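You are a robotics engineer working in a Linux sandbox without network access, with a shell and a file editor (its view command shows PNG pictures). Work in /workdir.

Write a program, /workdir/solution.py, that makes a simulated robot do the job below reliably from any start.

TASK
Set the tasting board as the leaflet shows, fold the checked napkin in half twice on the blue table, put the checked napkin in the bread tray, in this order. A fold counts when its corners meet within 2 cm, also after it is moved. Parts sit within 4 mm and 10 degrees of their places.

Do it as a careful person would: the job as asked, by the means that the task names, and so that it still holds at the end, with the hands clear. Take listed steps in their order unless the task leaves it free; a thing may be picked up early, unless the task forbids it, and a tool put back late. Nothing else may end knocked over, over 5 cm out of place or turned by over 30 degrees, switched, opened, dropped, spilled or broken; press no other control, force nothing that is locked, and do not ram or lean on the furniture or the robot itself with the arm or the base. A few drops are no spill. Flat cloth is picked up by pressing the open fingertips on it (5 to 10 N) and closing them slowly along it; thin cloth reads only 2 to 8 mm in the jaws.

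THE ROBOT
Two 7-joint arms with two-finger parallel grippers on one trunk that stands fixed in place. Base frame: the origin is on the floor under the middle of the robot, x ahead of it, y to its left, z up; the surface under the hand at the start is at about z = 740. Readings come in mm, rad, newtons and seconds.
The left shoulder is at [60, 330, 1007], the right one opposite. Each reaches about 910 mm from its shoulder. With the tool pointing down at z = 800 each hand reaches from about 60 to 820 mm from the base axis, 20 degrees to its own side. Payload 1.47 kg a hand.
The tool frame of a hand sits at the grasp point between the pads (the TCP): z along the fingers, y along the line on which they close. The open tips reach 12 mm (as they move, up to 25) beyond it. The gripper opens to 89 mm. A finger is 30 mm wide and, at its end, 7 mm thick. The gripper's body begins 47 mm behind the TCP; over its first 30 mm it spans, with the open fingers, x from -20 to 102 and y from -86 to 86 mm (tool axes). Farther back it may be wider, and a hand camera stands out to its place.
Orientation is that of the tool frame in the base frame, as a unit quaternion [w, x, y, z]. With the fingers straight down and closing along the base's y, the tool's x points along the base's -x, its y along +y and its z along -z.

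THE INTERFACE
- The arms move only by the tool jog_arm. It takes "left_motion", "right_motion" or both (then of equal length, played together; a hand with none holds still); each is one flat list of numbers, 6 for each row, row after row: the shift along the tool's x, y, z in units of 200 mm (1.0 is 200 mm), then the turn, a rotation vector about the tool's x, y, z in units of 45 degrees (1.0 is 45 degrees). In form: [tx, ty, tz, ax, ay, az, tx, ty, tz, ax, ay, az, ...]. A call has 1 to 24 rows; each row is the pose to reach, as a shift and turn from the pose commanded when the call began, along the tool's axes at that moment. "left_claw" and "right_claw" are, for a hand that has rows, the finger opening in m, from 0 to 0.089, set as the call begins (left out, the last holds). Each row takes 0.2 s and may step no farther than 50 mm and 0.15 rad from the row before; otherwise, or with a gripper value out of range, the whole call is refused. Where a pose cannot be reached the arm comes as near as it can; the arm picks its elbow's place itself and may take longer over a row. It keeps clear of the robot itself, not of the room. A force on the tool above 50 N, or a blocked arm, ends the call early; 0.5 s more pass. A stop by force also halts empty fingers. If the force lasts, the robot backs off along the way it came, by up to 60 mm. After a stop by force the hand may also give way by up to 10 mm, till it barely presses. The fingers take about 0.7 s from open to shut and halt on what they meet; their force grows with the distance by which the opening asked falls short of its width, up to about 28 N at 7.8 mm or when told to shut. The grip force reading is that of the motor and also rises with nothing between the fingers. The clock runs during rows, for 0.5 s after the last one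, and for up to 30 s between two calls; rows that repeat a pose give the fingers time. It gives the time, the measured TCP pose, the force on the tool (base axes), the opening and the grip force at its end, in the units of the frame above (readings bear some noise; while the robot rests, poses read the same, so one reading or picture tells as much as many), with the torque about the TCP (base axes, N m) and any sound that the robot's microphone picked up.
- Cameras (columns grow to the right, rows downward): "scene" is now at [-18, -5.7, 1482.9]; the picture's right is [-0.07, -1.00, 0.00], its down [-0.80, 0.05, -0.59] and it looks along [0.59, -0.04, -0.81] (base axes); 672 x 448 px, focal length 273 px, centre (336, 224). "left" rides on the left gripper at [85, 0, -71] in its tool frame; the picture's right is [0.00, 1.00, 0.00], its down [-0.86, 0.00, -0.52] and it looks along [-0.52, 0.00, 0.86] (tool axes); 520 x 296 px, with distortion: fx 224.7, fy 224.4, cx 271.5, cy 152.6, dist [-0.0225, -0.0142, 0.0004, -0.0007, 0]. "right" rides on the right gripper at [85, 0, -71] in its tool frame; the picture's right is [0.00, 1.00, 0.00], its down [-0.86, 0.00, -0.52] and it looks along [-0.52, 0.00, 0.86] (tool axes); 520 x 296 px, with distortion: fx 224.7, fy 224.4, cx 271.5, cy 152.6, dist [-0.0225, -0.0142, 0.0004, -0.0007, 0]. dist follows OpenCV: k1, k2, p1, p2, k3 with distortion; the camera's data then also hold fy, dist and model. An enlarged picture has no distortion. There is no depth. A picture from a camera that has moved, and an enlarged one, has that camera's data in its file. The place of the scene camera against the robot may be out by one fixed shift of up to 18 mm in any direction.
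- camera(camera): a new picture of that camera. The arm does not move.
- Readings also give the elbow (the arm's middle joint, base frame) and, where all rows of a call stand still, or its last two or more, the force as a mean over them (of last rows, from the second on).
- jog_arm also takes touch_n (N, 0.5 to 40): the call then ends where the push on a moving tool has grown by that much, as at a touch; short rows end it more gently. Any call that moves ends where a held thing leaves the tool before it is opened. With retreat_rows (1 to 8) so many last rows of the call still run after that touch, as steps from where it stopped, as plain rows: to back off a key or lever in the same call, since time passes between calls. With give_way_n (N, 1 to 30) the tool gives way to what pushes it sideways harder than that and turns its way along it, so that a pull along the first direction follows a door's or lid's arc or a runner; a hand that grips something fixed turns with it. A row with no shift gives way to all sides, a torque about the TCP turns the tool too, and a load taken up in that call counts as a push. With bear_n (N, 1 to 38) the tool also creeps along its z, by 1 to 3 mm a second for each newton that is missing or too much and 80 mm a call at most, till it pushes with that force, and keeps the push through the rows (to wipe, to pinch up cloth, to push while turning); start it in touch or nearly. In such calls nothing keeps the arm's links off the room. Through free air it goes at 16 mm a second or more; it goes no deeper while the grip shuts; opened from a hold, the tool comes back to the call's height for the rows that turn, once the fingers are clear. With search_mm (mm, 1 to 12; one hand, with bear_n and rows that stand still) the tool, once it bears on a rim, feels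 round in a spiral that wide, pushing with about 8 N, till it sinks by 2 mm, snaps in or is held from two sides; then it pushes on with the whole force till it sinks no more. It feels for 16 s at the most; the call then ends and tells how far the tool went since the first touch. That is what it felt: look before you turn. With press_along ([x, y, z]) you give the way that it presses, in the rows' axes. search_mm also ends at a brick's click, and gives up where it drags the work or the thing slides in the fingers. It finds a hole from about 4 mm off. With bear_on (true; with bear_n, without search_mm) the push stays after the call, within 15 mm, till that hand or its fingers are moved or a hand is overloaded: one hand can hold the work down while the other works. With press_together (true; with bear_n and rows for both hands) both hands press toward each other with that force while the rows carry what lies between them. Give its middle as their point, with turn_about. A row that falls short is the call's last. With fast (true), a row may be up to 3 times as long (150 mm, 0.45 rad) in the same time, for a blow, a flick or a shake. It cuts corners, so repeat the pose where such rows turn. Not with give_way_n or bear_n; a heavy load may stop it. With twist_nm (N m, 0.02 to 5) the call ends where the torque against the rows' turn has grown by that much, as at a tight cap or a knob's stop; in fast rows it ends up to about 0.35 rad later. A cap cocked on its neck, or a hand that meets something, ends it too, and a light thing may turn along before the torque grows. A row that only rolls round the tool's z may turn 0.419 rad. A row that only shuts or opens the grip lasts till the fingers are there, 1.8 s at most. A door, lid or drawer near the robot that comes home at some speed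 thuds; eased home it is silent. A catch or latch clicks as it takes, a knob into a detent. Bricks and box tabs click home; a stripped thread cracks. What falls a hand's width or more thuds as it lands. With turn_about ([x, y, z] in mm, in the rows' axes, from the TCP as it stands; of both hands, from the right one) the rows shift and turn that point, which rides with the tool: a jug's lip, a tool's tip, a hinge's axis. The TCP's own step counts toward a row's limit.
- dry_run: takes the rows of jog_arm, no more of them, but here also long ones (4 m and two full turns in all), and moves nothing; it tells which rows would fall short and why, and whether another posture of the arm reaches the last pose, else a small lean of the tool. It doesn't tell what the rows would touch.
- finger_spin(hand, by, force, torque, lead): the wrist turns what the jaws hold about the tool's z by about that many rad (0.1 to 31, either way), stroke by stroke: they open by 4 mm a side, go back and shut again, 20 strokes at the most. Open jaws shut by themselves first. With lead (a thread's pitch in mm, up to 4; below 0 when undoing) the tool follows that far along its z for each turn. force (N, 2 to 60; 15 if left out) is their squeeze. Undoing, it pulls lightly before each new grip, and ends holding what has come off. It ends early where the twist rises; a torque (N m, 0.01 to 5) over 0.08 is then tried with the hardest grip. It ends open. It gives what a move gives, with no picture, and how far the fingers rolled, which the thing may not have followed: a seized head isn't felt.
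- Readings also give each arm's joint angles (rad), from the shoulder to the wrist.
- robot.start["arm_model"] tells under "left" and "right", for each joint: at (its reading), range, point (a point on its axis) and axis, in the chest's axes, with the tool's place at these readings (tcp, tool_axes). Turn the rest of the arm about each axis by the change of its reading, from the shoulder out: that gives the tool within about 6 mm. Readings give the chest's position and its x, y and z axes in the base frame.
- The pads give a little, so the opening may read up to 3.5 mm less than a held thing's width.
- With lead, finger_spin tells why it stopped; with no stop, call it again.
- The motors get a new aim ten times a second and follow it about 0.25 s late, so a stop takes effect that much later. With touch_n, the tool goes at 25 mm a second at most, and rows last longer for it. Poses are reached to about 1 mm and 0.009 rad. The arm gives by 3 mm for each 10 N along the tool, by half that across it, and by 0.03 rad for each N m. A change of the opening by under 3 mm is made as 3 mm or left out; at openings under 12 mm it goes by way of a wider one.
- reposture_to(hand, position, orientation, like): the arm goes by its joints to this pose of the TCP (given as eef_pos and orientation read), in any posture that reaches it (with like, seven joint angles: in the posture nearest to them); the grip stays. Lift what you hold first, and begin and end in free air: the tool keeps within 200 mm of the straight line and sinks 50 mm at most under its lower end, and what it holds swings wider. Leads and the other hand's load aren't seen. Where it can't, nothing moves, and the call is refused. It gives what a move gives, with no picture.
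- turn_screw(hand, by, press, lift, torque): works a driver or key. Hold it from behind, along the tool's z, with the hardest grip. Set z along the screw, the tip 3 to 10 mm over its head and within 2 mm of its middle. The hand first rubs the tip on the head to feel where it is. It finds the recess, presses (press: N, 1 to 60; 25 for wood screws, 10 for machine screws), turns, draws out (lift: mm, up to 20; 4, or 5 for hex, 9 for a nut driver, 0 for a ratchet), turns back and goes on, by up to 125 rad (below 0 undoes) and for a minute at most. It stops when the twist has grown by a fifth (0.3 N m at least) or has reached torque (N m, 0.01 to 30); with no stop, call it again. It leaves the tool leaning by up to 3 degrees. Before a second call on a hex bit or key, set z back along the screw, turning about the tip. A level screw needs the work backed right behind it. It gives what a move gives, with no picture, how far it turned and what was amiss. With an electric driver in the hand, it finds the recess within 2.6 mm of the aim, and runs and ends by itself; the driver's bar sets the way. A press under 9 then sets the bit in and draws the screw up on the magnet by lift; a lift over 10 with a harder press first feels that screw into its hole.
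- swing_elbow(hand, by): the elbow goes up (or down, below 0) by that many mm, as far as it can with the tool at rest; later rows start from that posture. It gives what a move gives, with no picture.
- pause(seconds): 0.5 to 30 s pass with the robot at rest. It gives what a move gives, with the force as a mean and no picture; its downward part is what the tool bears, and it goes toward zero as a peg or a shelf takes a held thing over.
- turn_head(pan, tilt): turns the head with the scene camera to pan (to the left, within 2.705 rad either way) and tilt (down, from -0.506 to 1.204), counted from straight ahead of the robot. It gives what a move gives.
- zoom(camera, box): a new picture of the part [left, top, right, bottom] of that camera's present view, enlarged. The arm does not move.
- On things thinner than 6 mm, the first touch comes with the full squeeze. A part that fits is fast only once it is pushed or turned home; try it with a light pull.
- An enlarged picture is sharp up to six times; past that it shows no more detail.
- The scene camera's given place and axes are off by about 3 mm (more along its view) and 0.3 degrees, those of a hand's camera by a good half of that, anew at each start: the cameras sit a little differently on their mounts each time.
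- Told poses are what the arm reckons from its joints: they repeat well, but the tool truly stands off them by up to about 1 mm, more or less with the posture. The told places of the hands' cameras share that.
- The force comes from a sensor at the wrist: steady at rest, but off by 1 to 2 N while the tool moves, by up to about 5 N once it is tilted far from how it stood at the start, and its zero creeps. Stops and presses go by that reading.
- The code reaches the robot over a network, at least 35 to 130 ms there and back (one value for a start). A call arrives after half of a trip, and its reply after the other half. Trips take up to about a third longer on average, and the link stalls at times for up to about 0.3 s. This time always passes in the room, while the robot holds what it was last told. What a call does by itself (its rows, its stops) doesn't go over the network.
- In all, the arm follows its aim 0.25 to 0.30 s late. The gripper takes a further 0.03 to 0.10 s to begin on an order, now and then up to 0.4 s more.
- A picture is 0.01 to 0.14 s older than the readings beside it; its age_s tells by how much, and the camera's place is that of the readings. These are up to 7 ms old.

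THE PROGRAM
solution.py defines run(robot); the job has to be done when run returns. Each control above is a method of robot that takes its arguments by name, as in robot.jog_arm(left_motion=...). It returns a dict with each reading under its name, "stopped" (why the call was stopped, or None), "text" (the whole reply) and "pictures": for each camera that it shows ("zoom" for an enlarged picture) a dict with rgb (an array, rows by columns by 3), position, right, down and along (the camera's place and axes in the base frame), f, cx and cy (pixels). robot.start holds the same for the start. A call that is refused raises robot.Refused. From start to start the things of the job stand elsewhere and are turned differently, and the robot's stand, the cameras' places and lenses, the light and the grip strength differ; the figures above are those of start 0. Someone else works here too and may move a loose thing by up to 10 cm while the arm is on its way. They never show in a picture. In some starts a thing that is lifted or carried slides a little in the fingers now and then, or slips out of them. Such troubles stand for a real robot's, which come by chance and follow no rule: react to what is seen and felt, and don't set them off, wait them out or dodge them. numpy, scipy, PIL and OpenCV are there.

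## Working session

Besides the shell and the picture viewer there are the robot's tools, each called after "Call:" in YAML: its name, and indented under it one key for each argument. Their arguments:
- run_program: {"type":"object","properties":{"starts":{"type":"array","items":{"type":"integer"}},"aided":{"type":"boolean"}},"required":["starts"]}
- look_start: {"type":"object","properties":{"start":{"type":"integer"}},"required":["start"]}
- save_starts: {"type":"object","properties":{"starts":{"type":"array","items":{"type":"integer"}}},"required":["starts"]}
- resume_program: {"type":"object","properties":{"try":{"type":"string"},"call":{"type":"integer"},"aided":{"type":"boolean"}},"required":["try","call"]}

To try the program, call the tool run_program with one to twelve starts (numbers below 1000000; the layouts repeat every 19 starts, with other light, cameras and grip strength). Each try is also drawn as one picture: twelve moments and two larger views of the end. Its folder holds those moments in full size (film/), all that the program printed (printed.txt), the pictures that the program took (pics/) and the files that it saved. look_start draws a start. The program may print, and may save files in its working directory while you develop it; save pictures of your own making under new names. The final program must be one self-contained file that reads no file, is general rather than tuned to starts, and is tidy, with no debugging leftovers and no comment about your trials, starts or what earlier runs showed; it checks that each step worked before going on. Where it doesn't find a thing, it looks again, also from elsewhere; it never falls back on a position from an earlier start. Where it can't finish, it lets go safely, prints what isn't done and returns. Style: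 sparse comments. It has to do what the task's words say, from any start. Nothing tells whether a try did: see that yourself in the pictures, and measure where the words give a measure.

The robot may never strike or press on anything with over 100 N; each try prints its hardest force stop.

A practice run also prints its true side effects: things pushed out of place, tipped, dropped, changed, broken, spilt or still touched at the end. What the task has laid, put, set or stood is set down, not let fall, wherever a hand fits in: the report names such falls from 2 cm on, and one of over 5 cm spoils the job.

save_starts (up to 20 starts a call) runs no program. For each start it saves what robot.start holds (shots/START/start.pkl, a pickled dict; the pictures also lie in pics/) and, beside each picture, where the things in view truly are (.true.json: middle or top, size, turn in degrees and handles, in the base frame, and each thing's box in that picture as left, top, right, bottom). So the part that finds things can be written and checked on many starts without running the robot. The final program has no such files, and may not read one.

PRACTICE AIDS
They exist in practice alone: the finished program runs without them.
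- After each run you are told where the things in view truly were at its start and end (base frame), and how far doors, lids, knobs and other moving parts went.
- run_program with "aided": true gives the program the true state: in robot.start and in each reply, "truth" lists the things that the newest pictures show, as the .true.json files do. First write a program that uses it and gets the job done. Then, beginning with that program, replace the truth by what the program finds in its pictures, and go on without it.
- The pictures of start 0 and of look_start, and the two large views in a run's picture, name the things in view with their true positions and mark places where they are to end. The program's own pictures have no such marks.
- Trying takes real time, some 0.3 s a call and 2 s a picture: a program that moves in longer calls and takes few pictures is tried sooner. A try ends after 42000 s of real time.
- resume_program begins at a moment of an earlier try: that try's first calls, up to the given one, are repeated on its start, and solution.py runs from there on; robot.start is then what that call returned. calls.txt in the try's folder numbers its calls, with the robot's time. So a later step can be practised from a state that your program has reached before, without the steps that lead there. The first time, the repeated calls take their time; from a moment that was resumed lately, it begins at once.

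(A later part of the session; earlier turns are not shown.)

Call:
run_program:
  starts: [220,221,222,223,224,225,226,228,230,237,239,249]
  aided: true

```text
start 220: the program ran to its end; ended at 554 s after 406 calls; force stops 0; side effects: none; picture: runs/187_start220/film.png
truly, at the start (base frame, mm): beer tasting board middle [638.0, -420.0, 751.0], turned -88.0 degrees; tasting glass middle [423.0, -341.0, 784.0], turned 39.0 degrees; wheat beer card middle [320.0, -458.0, 770.0], turned -90.0 degrees; tasting glass middle [270.0, -293.0, 784.0], turned 65.0 degrees; pale beer card middle [320.0, -326.0, 770.0], turned -90.0 degrees; amber beer card middle [320.0, -524.0, 770.0], turned -90.0 degrees; tasting glass middle [407.0, -505.0, 784.0], turned 98.0 degrees; hoppy beer card middle [320.0, -392.0, 770.0], turned -90.0 degrees; checked napkin middle [496.0, -57.0, 740.0], its own corners [[314.0, 133.0, 741.0], [309.0, -230.0, 741.0], [669.0, -241.0, 741.0], [673.0, 123.0, 741.0]], 100% lying open; blue table top [595.0, -80.0, 740.0], turned -90.0 degrees; bread tray top [525.0, 330.0, 745.0], turned -78.0 degrees
truly, at the end (base frame, mm): beer tasting board middle [638.0, -420.0, 751.0], turned -88.0 degrees; tasting glass middle [651.0, -311.0, 793.0], turned 39.0 degrees; wheat beer card middle [592.0, -313.0, 774.0], turned -88.0 degrees; tasting glass middle [654.0, -384.0, 793.0], turned 25.0 degrees; pale beer card middle [595.0, -385.0, 774.0], turned -88.0 degrees; tasting glass middle [657.0, -455.0, 793.0], turned -108.0 degrees; amber beer card middle [598.0, -458.0, 774.0], turned -88.0 degrees; tasting glass middle [659.0, -527.0, 793.0], turned 98.0 degrees; hoppy beer card middle [601.0, -529.0, 774.0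], turned -88.0 degrees; checked napkin middle [523.0, 339.0, 748.0], its own corners [[595.0, 235.0, 747.0], [589.0, 237.0, 748.0], [594.0, 241.0, 751.0], [599.0, 245.0, 746.0]], 26% lying open; blue table top [595.0, -80.0, 740.0], turned -90.0 degrees; bread tray top [525.0, 330.0, 745.0], turned -78.0 degrees; domed lid middle [480.0, 785.0, 748.0], turned -90.0 degrees; strawberry tiramisu cup middle [480.0, 875.0, 770.0], turned -50.0 degrees; domed lid middle [570.0, 785.0, 748.0], turned -90.0 degrees; bread tray middle [525.0, 330.0, 755.0], turned -78.0 degrees
FOLD 16 TRAY 13

start 221: the program ran to its end; ended at 909 s after 619 calls; force stops 0; side effects: none; picture: runs/187_start221/film.png
truly, at the start (base frame, mm): beer tasting board middle [602.0, -335.0, 751.0], turned 88.0 degrees; tasting glass middle [427.0, -155.0, 784.0], turned 2.0 degrees; wheat beer card middle [320.0, -308.0, 770.0], turned -90.0 degrees; tasting glass middle [471.0, -327.0, 784.0], turned 115.0 degrees; pale beer card middle [320.0, -176.0, 770.0], turned -90.0 degrees; tasting glass middle [422.0, -236.0, 784.0], turned -71.0 degrees; amber beer card middle [320.0, -374.0, 770.0], turned -90.0 degrees; tasting glass middle [437.0, -491.0, 784.0], turned 147.0 degrees; hoppy beer card middle [320.0, -242.0, 770.0], turned -90.0 degrees; checked napkin middle [449.0, 94.0, 740.0], its own corners [[266.0, 283.0, 741.0], [263.0, -80.0, 741.0], [623.0, -89.0, 741.0], [626.0, 274.0, 741.0]], 100% lying open; blue table top [595.0, 70.0, 740.0], turned -90.0 degrees; bread tray top [488.0, 428.0, 745.0], turned -92.0 degrees; leaflet middle [809.0, -240.0, 873.0], turned -92.0 degrees
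truly, at the end (base frame, mm): beer tasting board middle [602.0, -335.0, 751.0], turned 88.0 degrees; tasting glass middle [588.0, -297.0, 793.0], turned 2.0 degrees; wheat beer card middle [640.0, -444.0, 774.0], turned 88.0 degrees; tasting glass middle [582.0, -441.0, 793.0], turned 116.0 degrees; pale beer card middle [643.0, -372.0, 774.0], turned 88.0 degrees; tasting glass middle [591.0, -226.0, 793.0], turned -72.0 degrees; amber beer card middle [643.0, -300.0, 774.0], turned 88.0 degrees; tasting glass middle [585.0, -369.0, 793.0], turned 147.0 degrees; hoppy beer card middle [648.0, -228.0, 774.0], turned -92.0 degrees; checked napkin middle [481.0, 434.0, 749.0], its own corners [[526.0, 323.0, 747.0], [530.0, 317.0, 748.0], [537.0, 319.0, 752.0], [528.0, 335.0, 746.0]], 27% lying open; blue table top [595.0, 70.0, 740.0], turned -90.0 degrees; bread tray top [488.0, 428.0, 745.0], turned -92.0 degrees; bread tray middle [488.0, 428.0, 755.0], turned -92.0 degrees
the glass is not where it was; trying again
the yellow card does not stand in its slot; trying again
an arm was stopped: stopped in row 5 (right hand): the held thing left the tool; the commanded pose is now the measured one; trying again
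the card is not beside its slot; trying again
an arm was stopped: stopped in row 24 (right hand): the held thing left the tool; the commanded pose is now the measured one; trying again
FOLD 15 TRAY 19

start 222: the program ran to its end; ended at 633 s after 425 calls; force stops 0; side effects: none; picture: runs/187_start222/film.png
truly, at the start (base frame, mm): beer tasting board middle [720.0, -357.0, 751.0], turned 90.0 degrees; tasting glass middle [601.0, -241.0, 784.0], turned 94.0 degrees; wheat beer card middle [420.0, -308.0, 770.0], turned -90.0 degrees; tasting glass middle [556.0, -419.0, 784.0], turned 150.0 degrees; pale beer card middle [420.0, -176.0, 770.0], turned -90.0 degrees; tasting glass middle [369.0, -139.0, 784.0], turned 109.0 degrees; amber beer card middle [420.0, -374.0, 770.0], turned -90.0 degrees; tasting glass middle [540.0, -336.0, 784.0], turned 166.0 degrees; hoppy beer card middle [420.0, -242.0, 770.0], turned -90.0 degrees; checked napkin middle [585.0, 50.0, 740.0], its own corners [[402.0, 239.0, 741.0], [399.0, -123.0, 741.0], [759.0, -134.0, 741.0], [762.0, 230.0, 741.0]], 100% lying open; blue table top [695.0, 70.0, 740.0], turned -90.0 degrees; bread tray top [612.0, 435.0, 745.0], turned -103.0 degrees; leaflet middle [901.0, -295.0, 873.0], turned -87.0 degrees
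truly, at the end (base frame, mm): beer tasting board middle [721.0, -357.0, 751.0], turned 91.0 degrees; tasting glass middle [704.0, -248.0, 793.0], turned 94.0 degrees; wheat beer card middle [762.0, -465.0, 774.0], turned 90.0 degrees; tasting glass middle [705.0, -393.0, 793.0], turned 151.0 degrees; pale beer card middle [761.0, -393.0, 774.0], turned 90.0 degrees; tasting glass middle [705.0, -465.0, 793.0], turned 78.0 degrees; amber beer card middle [760.0, -321.0, 774.0], turned 91.0 degrees; tasting glass middle [704.0, -321.0, 793.0], turned 167.0 degrees; hoppy beer card middle [759.0, -248.0, 774.0], turned 91.0 degrees; checked napkin middle [617.0, 451.0, 750.0], its own corners [[658.0, 335.0, 747.0], [657.0, 334.0, 747.0], [662.0, 334.0, 750.0], [659.0, 346.0, 746.0]], 26% lying open; blue table top [695.0, 70.0, 740.0], turned -90.0 degrees; bread tray top [612.0, 435.0, 745.0], turned -103.0 degrees; bread tray middle [612.0, 435.0, 755.0], turned -103.0 degrees
the glass is not where it was; trying again
FOLD 15 TRAY 13

start 223: the program ran to its end; ended at 553 s after 416 calls; force stops 0; side effects: none; picture: runs/187_start223/film.png
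truly, at the start (base frame, mm): beer tasting board middle [657.0, -221.0, 751.0], turned -80.0 degrees; tasting glass middle [494.0, -111.0, 784.0], turned 54.0 degrees; wheat beer card middle [370.0, -258.0, 770.0], turned -90.0 degrees; tasting glass middle [312.0, -174.0, 784.0], turned -94.0 degrees; pale beer card middle [370.0, -125.0, 770.0], turned -90.0 degrees; tasting glass middle [333.0, -453.0, 784.0], turned 179.0 degrees; amber beer card middle [370.0, -324.0, 770.0], turned -90.0 degrees; tasting glass middle [489.0, -415.0, 784.0], turned -59.0 degrees; hoppy beer card middle [370.0, -192.0, 770.0], turned -90.0 degrees; checked napkin middle [507.0, 146.0, 740.0], its own corners [[312.0, 323.0, 741.0], [333.0, -39.0, 741.0], [693.0, -25.0, 741.0], [671.0, 338.0, 741.0]], 100% lying open; blue table top [645.0, 120.0, 740.0], turned -90.0 degrees; bread tray top [541.0, 522.0, 745.0], turned -97.0 degrees; leaflet middle [858.0, -238.0, 873.0], turned -88.0 degrees
truly, at the end (base frame, mm): beer tasting board middle [657.0, -221.0, 751.0], turned -80.0 degrees; tasting glass middle [654.0, -111.0, 793.0], turned 54.0 degrees; wheat beer card middle [597.0, -122.0, 774.0], turned -80.0 degrees; tasting glass middle [667.0, -182.0, 793.0], turned -144.0 degrees; pale beer card middle [610.0, -192.0, 774.0], turned -80.0 degrees; tasting glass middle [680.0, -253.0, 793.0], turned 179.0 degrees; amber beer card middle [623.0, -264.0, 774.0], turned -80.0 degrees; tasting glass middle [692.0, -324.0, 793.0], turned -59.0 degrees; hoppy beer card middle [636.0, -335.0, 774.0], turned -80.0 degrees; checked napkin middle [543.0, 529.0, 748.0], its own corners [[603.0, 418.0, 747.0], [601.0, 419.0, 748.0], [616.0, 432.0, 748.0], [605.0, 429.0,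 746.0]], 27% lying open; blue table top [645.0, 120.0, 740.0], turned -90.0 degrees; bread tray top [541.0, 522.0, 745.0], turned -97.0 degrees; bread tray middle [541.0, 522.0, 755.0], turned -97.0 degrees
FOLD 16 TRAY 20

start 224: the program ran to its end; ended at 523 s after 392 calls; force stops 0; side effects: none; picture: runs/187_start224/film.png
truly, at the start (base frame, mm): beer tasting board middle [661.0, -245.0, 751.0], turned -96.0 degrees; tasting glass middle [476.0, -230.0, 784.0], turned 130.0 degrees; wheat beer card middle [370.0, -308.0, 770.0], turned -90.0 degrees; tasting glass middle [460.0, -464.0, 784.0], turned -94.0 degrees; pale beer card middle [370.0, -175.0, 770.0], turned -90.0 degrees; tasting glass middle [503.0, -381.0, 784.0], turned -138.0 degrees; amber beer card middle [370.0, -374.0, 770.0], turned -90.0 degrees; tasting glass middle [366.0, -462.0, 784.0], turned 103.0 degrees; hoppy beer card middle [370.0, -242.0, 770.0], turned -90.0 degrees; checked napkin middle [537.0, 73.0, 741.0], its own corners [[364.0, 270.0, 741.0], [344.0, -92.0, 741.0], [698.0, -112.0, 770.0], [723.0, 243.0, 741.0]], 100% lying open; blue table top [645.0, 70.0, 740.0], turned -90.0 degrees; bread tray top [574.0, 426.0, 745.0], turned -84.0 degrees; leaflet middle [860.0, -248.0, 873.0], turned -86.0 degrees
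truly, at the end (base frame, mm): beer tasting board middle [660.0, -245.0, 751.0], turned -95.0 degrees; tasting glass middle [673.0, -281.0, 793.0], turned 130.0 degrees; wheat beer card middle [628.0, -132.0, 774.0], turned -95.0 degrees; tasting glass middle [680.0, -209.0, 793.0], turned -93.0 degrees; pale beer card middle [624.0, -205.0, 774.0], turned -95.0 degrees; tasting glass middle [666.0, -353.0, 793.0], turned -138.0 degrees; amber beer card middle [615.0, -277.0, 774.0], turned -95.0 degrees; tasting glass middle [687.0, -138.0, 793.0], turned 103.0 degrees; hoppy beer card middle [608.0, -348.0, 774.0], turned -95.0 degrees; checked napkin middle [571.0, 429.0, 748.0], its own corners [[630.0, 317.0, 747.0], [624.0, 319.0, 748.0], [627.0, 326.0, 755.0], [632.0, 326.0, 746.0]], 27% lying open; blue table top [645.0, 70.0, 740.0], turned -90.0 degrees; bread tray top [574.0, 426.0, 745.0], turned -84.0 degrees; bread tray middle [574.0, 426.0, 755.0], turned -84.0 degrees
FOLD 13 TRAY 12

start 225: the program ran to its end; ended at 513 s after 383 calls; force stops 0; side effects: none; picture: runs/187_start225/film.png
truly, at the start (base frame, mm): beer tasting board middle [588.0, -336.0, 751.0], turned -88.0 degrees; tasting glass middle [470.0, -224.0, 784.0], turned -151.0 degrees; wheat beer card middle [370.0, -358.0, 770.0], turned -90.0 degrees; tasting glass middle [288.0, -329.0, 784.0], turned 54.0 degrees; pale beer card middle [370.0, -226.0, 770.0], turned -90.0 degrees; tasting glass middle [470.0, -486.0, 784.0], turned 116.0 degrees; amber beer card middle [370.0, -424.0, 770.0], turned -90.0 degrees; tasting glass middle [382.0, -516.0, 784.0], turned 156.0 degrees; hoppy beer card middle [370.0, -292.0, 770.0], turned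 -90.0 degrees; checked napkin middle [517.0, 52.0, 740.0], its own corners [[343.0, 249.0, 741.0], [323.0, -113.0, 741.0], [682.0, -139.0, 741.0], [702.0, 224.0, 741.0]], 100% lying open; blue table top [645.0, 20.0, 740.0], turned -90.0 degrees; bread tray top [602.0, 439.0, 745.0], turned -107.0 degrees; leaflet middle [812.0, -335.0, 873.0], turned -90.0 degrees
truly, at the end (base frame, mm): beer tasting board middle [588.0, -336.0, 751.0], turned -88.0 degrees; tasting glass middle [602.0, -227.0, 793.0], turned -150.0 degrees; wheat beer card middle [542.0, -228.0, 774.0], turned -88.0 degrees; tasting glass middle [603.0, -298.0, 793.0], turned 54.0 degrees; pale beer card middle [545.0, -301.0, 774.0], turned -88.0 degrees; tasting glass middle [608.0, -442.0, 793.0], turned 116.0 degrees; amber beer card middle [547.0, -372.0, 774.0], turned -88.0 degrees; tasting glass middle [606.0, -370.0, 793.0], turned 156.0 degrees; hoppy beer card middle [549.0, -445.0, 774.0], turned -88.0 degrees; checked napkin middle [597.0, 448.0, 748.0], its own corners [[610.0, 323.0, 747.0], [612.0, 329.0, 748.0], [620.0, 331.0, 753.0], [616.0, 329.0, 746.0]], 27% lying open; blue table top [645.0, 20.0, 740.0], turned -90.0 degrees; bread tray top [602.0, 439.0, 745.0], turned -107.0 degrees; bread tray middle [602.0, 439.0, 755.0], turned -107.0 degrees; domed lid middle [530.0, 885.0, 748.0], turned -90.0 degrees
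FOLD 14 TRAY 14

start 226: the program crashed; ended at 519 s after 362 calls; force stops 0; side effects: none; picture: runs/187_start226/film.png
truly, at the start (base frame, mm): beer tasting board middle [696.0, -337.0, 751.0], turned 71.0 degrees; tasting glass middle [493.0, -179.0, 784.0], turned -18.0 degrees; wheat beer card middle [420.0, -358.0, 770.0], turned -90.0 degrees; tasting glass middle [534.0, -323.0, 784.0], turned -154.0 degrees; pale beer card middle [420.0, -226.0, 770.0], turned -90.0 degrees; tasting glass middle [473.0, -524.0, 784.0], turned 129.0 degrees; amber beer card middle [420.0, -424.0, 770.0], turned -90.0 degrees; tasting glass middle [352.0, -210.0, 784.0], turned -144.0 degrees; hoppy beer card middle [420.0, -292.0, 770.0], turned -90.0 degrees; checked napkin middle [563.0, 62.0, 740.0], its own corners [[379.0, 250.0, 741.0], [378.0, -112.0, 741.0], [738.0, -120.0, 741.0], [739.0, 243.0, 741.0]], 100% lying open; blue table top [695.0, 20.0, 740.0], turned -90.0 degrees; bread tray top [592.0, 406.0, 745.0], turned -87.0 degrees
truly, at the end (base frame, mm): beer tasting board middle [695.0, -337.0, 751.0], turned 71.0 degrees; tasting glass middle [715.0, -230.0, 793.0], turned -16.0 degrees; wheat beer card middle [699.0, -453.0, 774.0], turned -109.0 degrees; tasting glass middle [668.0, -364.0, 793.0], turned -154.0 degrees; pale beer card middle [755.0, -416.0, 741.0], turned 153.0 degrees; tasting glass middle [645.0, -433.0, 793.0], turned 129.0 degrees; amber beer card middle [420.0, -424.0, 770.0], turned -90.0 degrees; tasting glass middle [693.0, -296.0, 793.0], turned -144.0 degrees; hoppy beer card middle [420.0, -292.0, 770.0], turned -90.0 degrees; checked napkin middle [563.0, 62.0, 740.0], its own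 corners [[379.0, 250.0, 741.0], [378.0, -112.0, 741.0], [738.0, -120.0, 741.0], [739.0, 243.0, 741.0]], 100% lying open; blue table top [695.0, 20.0, 740.0], turned -90.0 degrees; bread tray top [592.0, 406.0, 745.0], turned -87.0 degrees; bread tray middle [592.0, 406.0, 755.0], turned -87.0 degrees
an arm was stopped: stopped in row 24 (right hand): the held thing left the tool; the commanded pose is now the measured one; trying again
the board is not in sight; trying again
an arm was stopped: stopped in row 9 (right hand): the held thing left the tool; the commanded pose is now the measured one; trying again
an arm was stopped: stopped in row 2 (right hand): the held thing left the tool; the commanded pose is now the measured one; trying again
the board is not in sight; trying again
Stopped: the board is not in sight. Not done: set the tasting board, fold the napkin, put the napkin in the tray.
Traceback (most recent call last):
  File "solution.py", line 1749, in run
    _run(Logged(robot)); print('TRAY',note(S['arms'],'tray'))
                                           ~^^^^^^^^
KeyError: 'arms'

start 228: the program ran to its end; ended at 540 s after 400 calls; force stops 0; side effects: none; picture: runs/187_start228/film.png
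truly, at the start (base frame, mm): beer tasting board middle [652.0, -414.0, 751.0], turned -76.0 degrees; tasting glass middle [509.0, -237.0, 784.0], turned 14.0 degrees; wheat beer card middle [370.0, -408.0, 770.0], turned -90.0 degrees; tasting glass middle [485.0, -345.0, 784.0], turned -122.0 degrees; pale beer card middle [370.0, -275.0, 770.0], turned -90.0 degrees; tasting glass middle [328.0, -417.0, 784.0], turned -3.0 degrees; amber beer card middle [370.0, -474.0, 770.0], turned -90.0 degrees; tasting glass middle [508.0, -478.0, 784.0], turned 24.0 degrees; hoppy beer card middle [370.0, -342.0, 770.0], turned -90.0 degrees; checked napkin middle [516.0, 5.0, 740.0], its own corners [[325.0, 186.0, 741.0], [338.0, -176.0, 741.0], [698.0, -170.0, 741.0], [685.0, 193.0, 741.0]], 100% lying open; blue table top [645.0, -30.0, 740.0], turned -90.0 degrees; bread tray top [602.0, 366.0, 745.0], turned -98.0 degrees
truly, at the end (base frame, mm): beer tasting board middle [653.0, -414.0, 751.0], turned -76.0 degrees; tasting glass middle [643.0, -304.0, 793.0], turned 14.0 degrees; wheat beer card middle [586.0, -319.0, 774.0], turned -76.0 degrees; tasting glass middle [659.0, -374.0, 793.0], turned -121.0 degrees; pale beer card middle [603.0, -389.0, 774.0], turned -76.0 degrees; tasting glass middle [694.0, -514.0, 793.0], turned 97.0 degrees; amber beer card middle [620.0, -458.0, 774.0], turned -76.0 degrees; tasting glass middle [677.0, -445.0, 793.0], turned 24.0 degrees; hoppy beer card middle [637.0, -528.0, 774.0], turned -76.0 degrees; checked napkin middle [600.0, 371.0, 748.0], its own corners [[633.0, 249.0, 747.0], [628.0, 252.0, 748.0], [633.0, 255.0, 753.0], [639.0, 258.0, 746.0]], 27% lying open; blue table top [645.0, -30.0, 740.0], turned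 -90.0 degrees; bread tray top [602.0, 366.0, 745.0], turned -98.0 degrees; domed lid middle [530.0, 835.0, 748.0], turned -90.0 degrees
FOLD 13 TRAY 13

start 230: the program ran to its end; ended at 681 s after 469 calls; force stops 0; side effects: none; picture: runs/187_start230/film.png
truly, at the start (base frame, mm): beer tasting board middle [658.0, -468.0, 751.0], turned -83.0 degrees; tasting glass middle [503.0, -350.0, 784.0], turned -160.0 degrees; wheat beer card middle [370.0, -458.0, 770.0], turned -90.0 degrees; tasting glass middle [437.0, -478.0, 784.0], turned 7.0 degrees; pale beer card middle [370.0, -326.0, 770.0], turned -90.0 degrees; tasting glass middle [297.0, -544.0, 784.0], turned 68.0 degrees; amber beer card middle [370.0, -524.0, 770.0], turned -90.0 degrees; tasting glass middle [490.0, -584.0, 784.0], turned -143.0 degrees; hoppy beer card middle [370.0, -392.0, 770.0], turned -90.0 degrees; checked napkin middle [557.0, -44.0, 740.0], its own corners [[376.0, 147.0, 741.0], [369.0, -215.0, 741.0], [729.0, -229.0, 741.0], [735.0, 134.0, 742.0]], 100% lying open; blue table top [645.0, -80.0, 740.0], turned -90.0 degrees; bread tray top [636.0, 301.0, 745.0], turned -116.0 degrees
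truly, at the end (base frame, mm): beer tasting board middle [658.0, -468.0, 751.0], turned -83.0 degrees; tasting glass middle [661.0, -358.0, 793.0], turned -160.0 degrees; wheat beer card middle [604.0, -366.0, 774.0], turned -83.0 degrees; tasting glass middle [670.0, -429.0, 793.0], turned 7.0 degrees; pale beer card middle [613.0, -436.0, 774.0], turned 97.0 degrees; tasting glass middle [679.0, -502.0, 793.0], turned 68.0 degrees; amber beer card middle [621.0, -508.0, 774.0], turned -83.0 degrees; tasting glass middle [688.0, -572.0, 793.0], turned -143.0 degrees; hoppy beer card middle [629.0, -580.0, 774.0], turned -83.0 degrees; checked napkin middle [632.0, 315.0, 748.0], its own corners [[643.0, 188.0, 747.0], [636.0, 193.0, 748.0], [644.0, 197.0, 753.0], [649.0, 197.0, 746.0]], 27% lying open; blue table top [645.0, -80.0, 740.0], turned -90.0 degrees; bread tray top [636.0, 301.0, 745.0], turned -116.0 degrees; domed lid middle [530.0, 785.0, 748.0], turned -90.0 degrees; strawberry tiramisu cup middle [530.0, 875.0, 770.0], turned -50.0 degrees
an arm was stopped: stopped in row 7 (right hand): the held thing left the tool; the commanded pose is now the measured one; trying again
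FOLD 16 TRAY 14

start 237: the program ran to its end; ended at 575 s after 391 calls; force stops 0; side effects: none; picture: runs/187_start237/film.png
truly, at the start (base frame, mm): beer tasting board middle [585.0, -340.0, 751.0], turned 85.0 degrees; tasting glass middle [461.0, -175.0, 784.0], turned 168.0 degrees; wheat beer card middle [270.0, -308.0, 770.0], turned -90.0 degrees; tasting glass middle [337.0, -490.0, 784.0], turned -4.0 degrees; pale beer card middle [270.0, -176.0, 770.0], turned -90.0 degrees; tasting glass middle [334.0, -360.0, 784.0], turned 42.0 degrees; amber beer card middle [270.0, -374.0, 770.0], turned -90.0 degrees; tasting glass middle [440.0, -444.0, 784.0], turned 89.0 degrees; hoppy beer card middle [270.0, -242.0, 770.0], turned -90.0 degrees; checked napkin middle [441.0, 81.0, 740.0], its own corners [[286.0, 293.0, 741.0], [233.0, -65.0, 741.0], [588.0, -124.0, 741.0], [641.0, 235.0, 741.0]], 100% lying open; blue table top [545.0, 70.0, 740.0], turned -90.0 degrees; bread tray top [476.0, 451.0, 745.0], turned -82.0 degrees; leaflet middle [770.0, -222.0, 873.0], turned -89.0 degrees
truly, at the end (base frame, mm): beer tasting board middle [585.0, -340.0, 751.0], turned 85.0 degrees; tasting glass middle [579.0, -229.0, 793.0], turned 169.0 degrees; wheat beer card middle [617.0, -451.0, 774.0], turned 85.0 degrees; tasting glass middle [573.0, -302.0, 793.0], turned -4.0 degrees; pale beer card middle [623.0, -380.0, 774.0], turned 85.0 degrees; tasting glass middle [566.0, -374.0, 793.0], turned 42.0 degrees; amber beer card middle [631.0, -307.0, 774.0], turned 85.0 degrees; tasting glass middle [559.0, -445.0, 793.0], turned 88.0 degrees; hoppy beer card middle [637.0, -237.0, 774.0], turned 85.0 degrees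; checked napkin middle [478.0, 455.0, 748.0], its own corners [[555.0, 353.0, 747.0], [548.0, 349.0, 748.0], [558.0, 366.0, 751.0], [551.0, 367.0, 746.0]], 27% lying open; blue table top [545.0, 70.0, 740.0], turned -90.0 degrees; bread tray top [476.0, 451.0, 745.0], turned -82.0 degrees; bread tray middle [476.0, 451.0, 755.0], turned -82.0 degrees
FOLD 17 TRAY 20

start 239: the program ran to its end; ended at 594 s after 454 calls; force stops 0; side effects: none; picture: runs/187_start239/film.png
truly, at the start (base frame, mm): beer tasting board middle [638.0, -420.0, 751.0], turned -88.0 degrees; tasting glass middle [423.0, -342.0, 784.0], turned 39.0 degrees; wheat beer card middle [320.0, -458.0, 770.0], turned -90.0 degrees; tasting glass middle [270.0, -293.0, 784.0], turned 65.0 degrees; pale beer card middle [320.0, -326.0, 770.0], turned -90.0 degrees; tasting glass middle [250.0, -419.0, 784.0], turned -108.0 degrees; amber beer card middle [320.0, -524.0, 770.0], turned -90.0 degrees; tasting glass middle [407.0, -505.0, 784.0], turned 98.0 degrees; hoppy beer card middle [320.0, -392.0, 770.0], turned -90.0 degrees; checked napkin middle [496.0, -57.0, 740.0], its own corners [[314.0, 133.0, 741.0], [309.0, -230.0, 741.0], [669.0, -241.0, 741.0], [673.0, 122.0, 741.0]], 100% lying open; blue table top [595.0, -80.0, 740.0], turned -90.0 degrees; bread tray top [525.0, 330.0, 745.0], turned -78.0 degrees
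truly, at the end (base frame, mm): beer tasting board middle [638.0, -420.0, 751.0], turned -88.0 degrees; tasting glass middle [652.0, -310.0, 793.0], turned 39.0 degrees; wheat beer card middle [592.0, -314.0, 774.0], turned -88.0 degrees; tasting glass middle [654.0, -383.0, 793.0], turned 25.0 degrees; pale beer card middle [595.0, -386.0, 774.0], turned -88.0 degrees; tasting glass middle [657.0, -455.0, 793.0], turned -109.0 degrees; amber beer card middle [598.0, -457.0, 774.0], turned -88.0 degrees; tasting glass middle [659.0, -527.0, 793.0], turned 101.0 degrees; hoppy beer card middle [600.0, -528.0, 774.0], turned -88.0 degrees; checked napkin middle [520.0, 337.0, 749.0], its own corners [[606.0, 244.0, 747.0], [599.0, 245.0, 748.0], [601.0, 252.0, 754.0], [604.0, 253.0, 746.0]], 27% lying open; blue table top [595.0, -80.0, 740.0], turned -90.0 degrees; bread tray top [525.0, 330.0, 745.0], turned -78.0 degrees; domed lid middle [480.0, 785.0, 748.0], turned -90.0 degrees; domed lid middle [570.0, 785.0, 748.0], turned -90.0 degrees; bread tray middle [525.0, 330.0, 755.0], turned -78.0 degrees
an arm was stopped: stopped in row 3 (right hand): the held thing left the tool; the commanded pose is now the measured one; trying again
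FOLD 14 TRAY 12

start 249: the program ran to its end; ended at 616 s after 450 calls; force stops 0; side effects: none; picture: runs/187_start249/film.png
truly, at the start (base frame, mm): beer tasting board middle [658.0, -467.0, 751.0], turned -83.0 degrees; tasting glass middle [503.0, -349.0, 784.0], turned -160.0 degrees; wheat beer card middle [370.0, -458.0, 770.0], turned -90.0 degrees; tasting glass middle [437.0, -478.0, 784.0], turned 7.0 degrees; pale beer card middle [370.0, -325.0, 770.0], turned -90.0 degrees; tasting glass middle [297.0, -544.0, 784.0], turned 68.0 degrees; amber beer card middle [370.0, -524.0, 770.0], turned -90.0 degrees; tasting glass middle [490.0, -584.0, 784.0], turned -143.0 degrees; hoppy beer card middle [370.0, -392.0, 770.0], turned -90.0 degrees; checked napkin middle [557.0, -44.0, 740.0], its own corners [[376.0, 147.0, 741.0], [369.0, -215.0, 741.0], [729.0, -229.0, 741.0], [735.0, 134.0, 742.0]], 100% lying open; blue table top [645.0, -80.0, 740.0], turned -90.0 degrees; bread tray top [636.0, 301.0, 745.0], turned -116.0 degrees
truly, at the end (base frame, mm): beer tasting board middle [658.0, -467.0, 751.0], turned -83.0 degrees; tasting glass middle [662.0, -358.0, 793.0], turned -160.0 degrees; wheat beer card middle [604.0, -364.0, 774.0], turned -83.0 degrees; tasting glass middle [671.0, -429.0, 793.0], turned 7.0 degrees; pale beer card middle [613.0, -436.0, 774.0], turned 97.0 degrees; tasting glass middle [679.0, -500.0, 793.0], turned 68.0 degrees; amber beer card middle [620.0, -507.0, 774.0], turned -83.0 degrees; tasting glass middle [687.0, -572.0, 793.0], turned -143.0 degrees; hoppy beer card middle [629.0, -579.0, 774.0], turned -83.0 degrees; checked napkin middle [640.0, 309.0, 748.0], its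 own corners [[643.0, 181.0, 747.0], [640.0, 188.0, 748.0], [645.0, 191.0, 751.0], [647.0, 190.0, 746.0]], 27% lying open; blue table top [645.0, -80.0, 740.0], turned -90.0 degrees; bread tray top [636.0, 301.0, 745.0], turned -116.0 degrees; domed lid middle [530.0, 785.0, 748.0], turned -90.0 degrees; strawberry tiramisu cup middle [530.0, 875.0, 770.0], turned -50.0 degrees
an arm was stopped: stopped in row 20 (right hand): the held thing left the tool; the commanded pose is now the measured one; trying again
FOLD 12 TRAY 11
```

```bash
cd /workdir && ls && cat mkf.sh && wc -l src/*.py
```

```text
__pycache__
dev
final_candidate1.py
final_candidate2.py
final_candidate3.py
final_candidate4.py
mk.sh
mkc.sh
mkf.sh
pics
runs
shots
solution.py
src
src_bak12
src_bak13
src_bak14
src_bak15
src_bak16
src_bak17
src_bak18
src_bak19
src_bak20
start0
#!/bin/bash
cd /workdir; ./mk.sh src/core.py src/cloth.py src/sight.py src/board.py src/napkin.py src/main.py "$@"
  512 src/board.py
   81 src/cloth.py
  389 src/core.py
   19 src/main.py
  307 src/napkin.py
  367 src/sight.py
 1675 total
```

```bash
cd /workdir && ls runs | tail -15; ls runs/187_start226 runs/187_start226/pics | head -120; cat runs/187_start226/printed.txt
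```

```text
184_start219
185_start211
186_start218
187_start220
187_start221
187_start222
187_start223
187_start224
187_start225
187_start226
187_start228
187_start230
187_start237
187_start239
187_start249
runs/187_start226:
calls.txt
film
film.png
log.txt
pics
printed.txt
solution.py

runs/187_start226/pics:
000_left.json
000_left.png
000_right.json
000_right.png
000_scene.json
000_scene.png
007_zoom.json
007_zoom.png
008_zoom.json
008_zoom.png
009_zoom.json
009_zoom.png
010_zoom.json
010_zoom.png
016_right.json
016_right.png
017_right.json
017_right.png
019_zoom.json
019_zoom.png
020_zoom.json
020_zoom.png
021_zoom.json
021_zoom.png
022_zoom.json
022_zoom.png
028_zoom.json
028_zoom.png
032_right.json
032_right.png
036_right.json
036_right.png
039_right.json
039_right.png
050_zoom.json
050_zoom.png
053_zoom.json
053_zoom.png
054_zoom.json
054_zoom.png
055_zoom.json
055_zoom.png
056_zoom.json
056_zoom.png
061_zoom.json
061_zoom.png
066_right.json
066_right.png
070_right.json
070_right.png
074_right.json
074_right.png
084_zoom.json
084_zoom.png
087_zoom.json
087_zoom.png
088_zoom.json
088_zoom.png
089_zoom.json
089_zoom.png
090_zoom.json
090_zoom.png
096_zoom.json
096_zoom.png
098_zoom.json
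098_zoom.png
103_right.json
103_right.png
106_right.json
106_right.png
110_right.json
110_right.png
145_zoom.json
145_zoom.png
147_zoom.json
147_zoom.png
148_zoom.json
148_zoom.png
149_zoom.json
149_zoom.png
150_zoom.json
150_zoom.png
155_zoom.json
155_zoom.png
157_zoom.json
157_zoom.png
161_right.json
161_right.png
166_right.json
166_right.png
169_right.json
169_right.png
179_zoom.json
179_zoom.png
183_zoom.json
183_zoom.png
184_zoom.json
184_zoom.png
185_zoom.json
185_zoom.png
186_zoom.json
186_zoom.png
192_zoom.json
192_zoom.png
194_zoom.json
194_zoom.png
209_zoom.json
209_zoom.png
210_zoom.json
210_zoom.png
an arm was stopped: stopped in row 24 (right hand): the held thing left the tool; the commanded pose is now the measured one; trying again
the board is not in sight; trying again
an arm was stopped: stopped in row 9 (right hand): the held thing left the tool; the commanded pose is now the measured one; trying again
an arm was stopped: stopped in row 2 (right hand): the held thing left the tool; the commanded pose is now the measured one; trying again
the board is not in sight; trying again
Stopped: the board is not in sight. Not done: set the tasting board, fold the napkin, put the napkin in the tray.
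Traceback (most recent call last):
  File "solution.py", line 1749, in run
    _run(Logged(robot)); print('TRAY',note(S['arms'],'tray'))
                                           ~^^^^^^^^
KeyError: 'arms'
```

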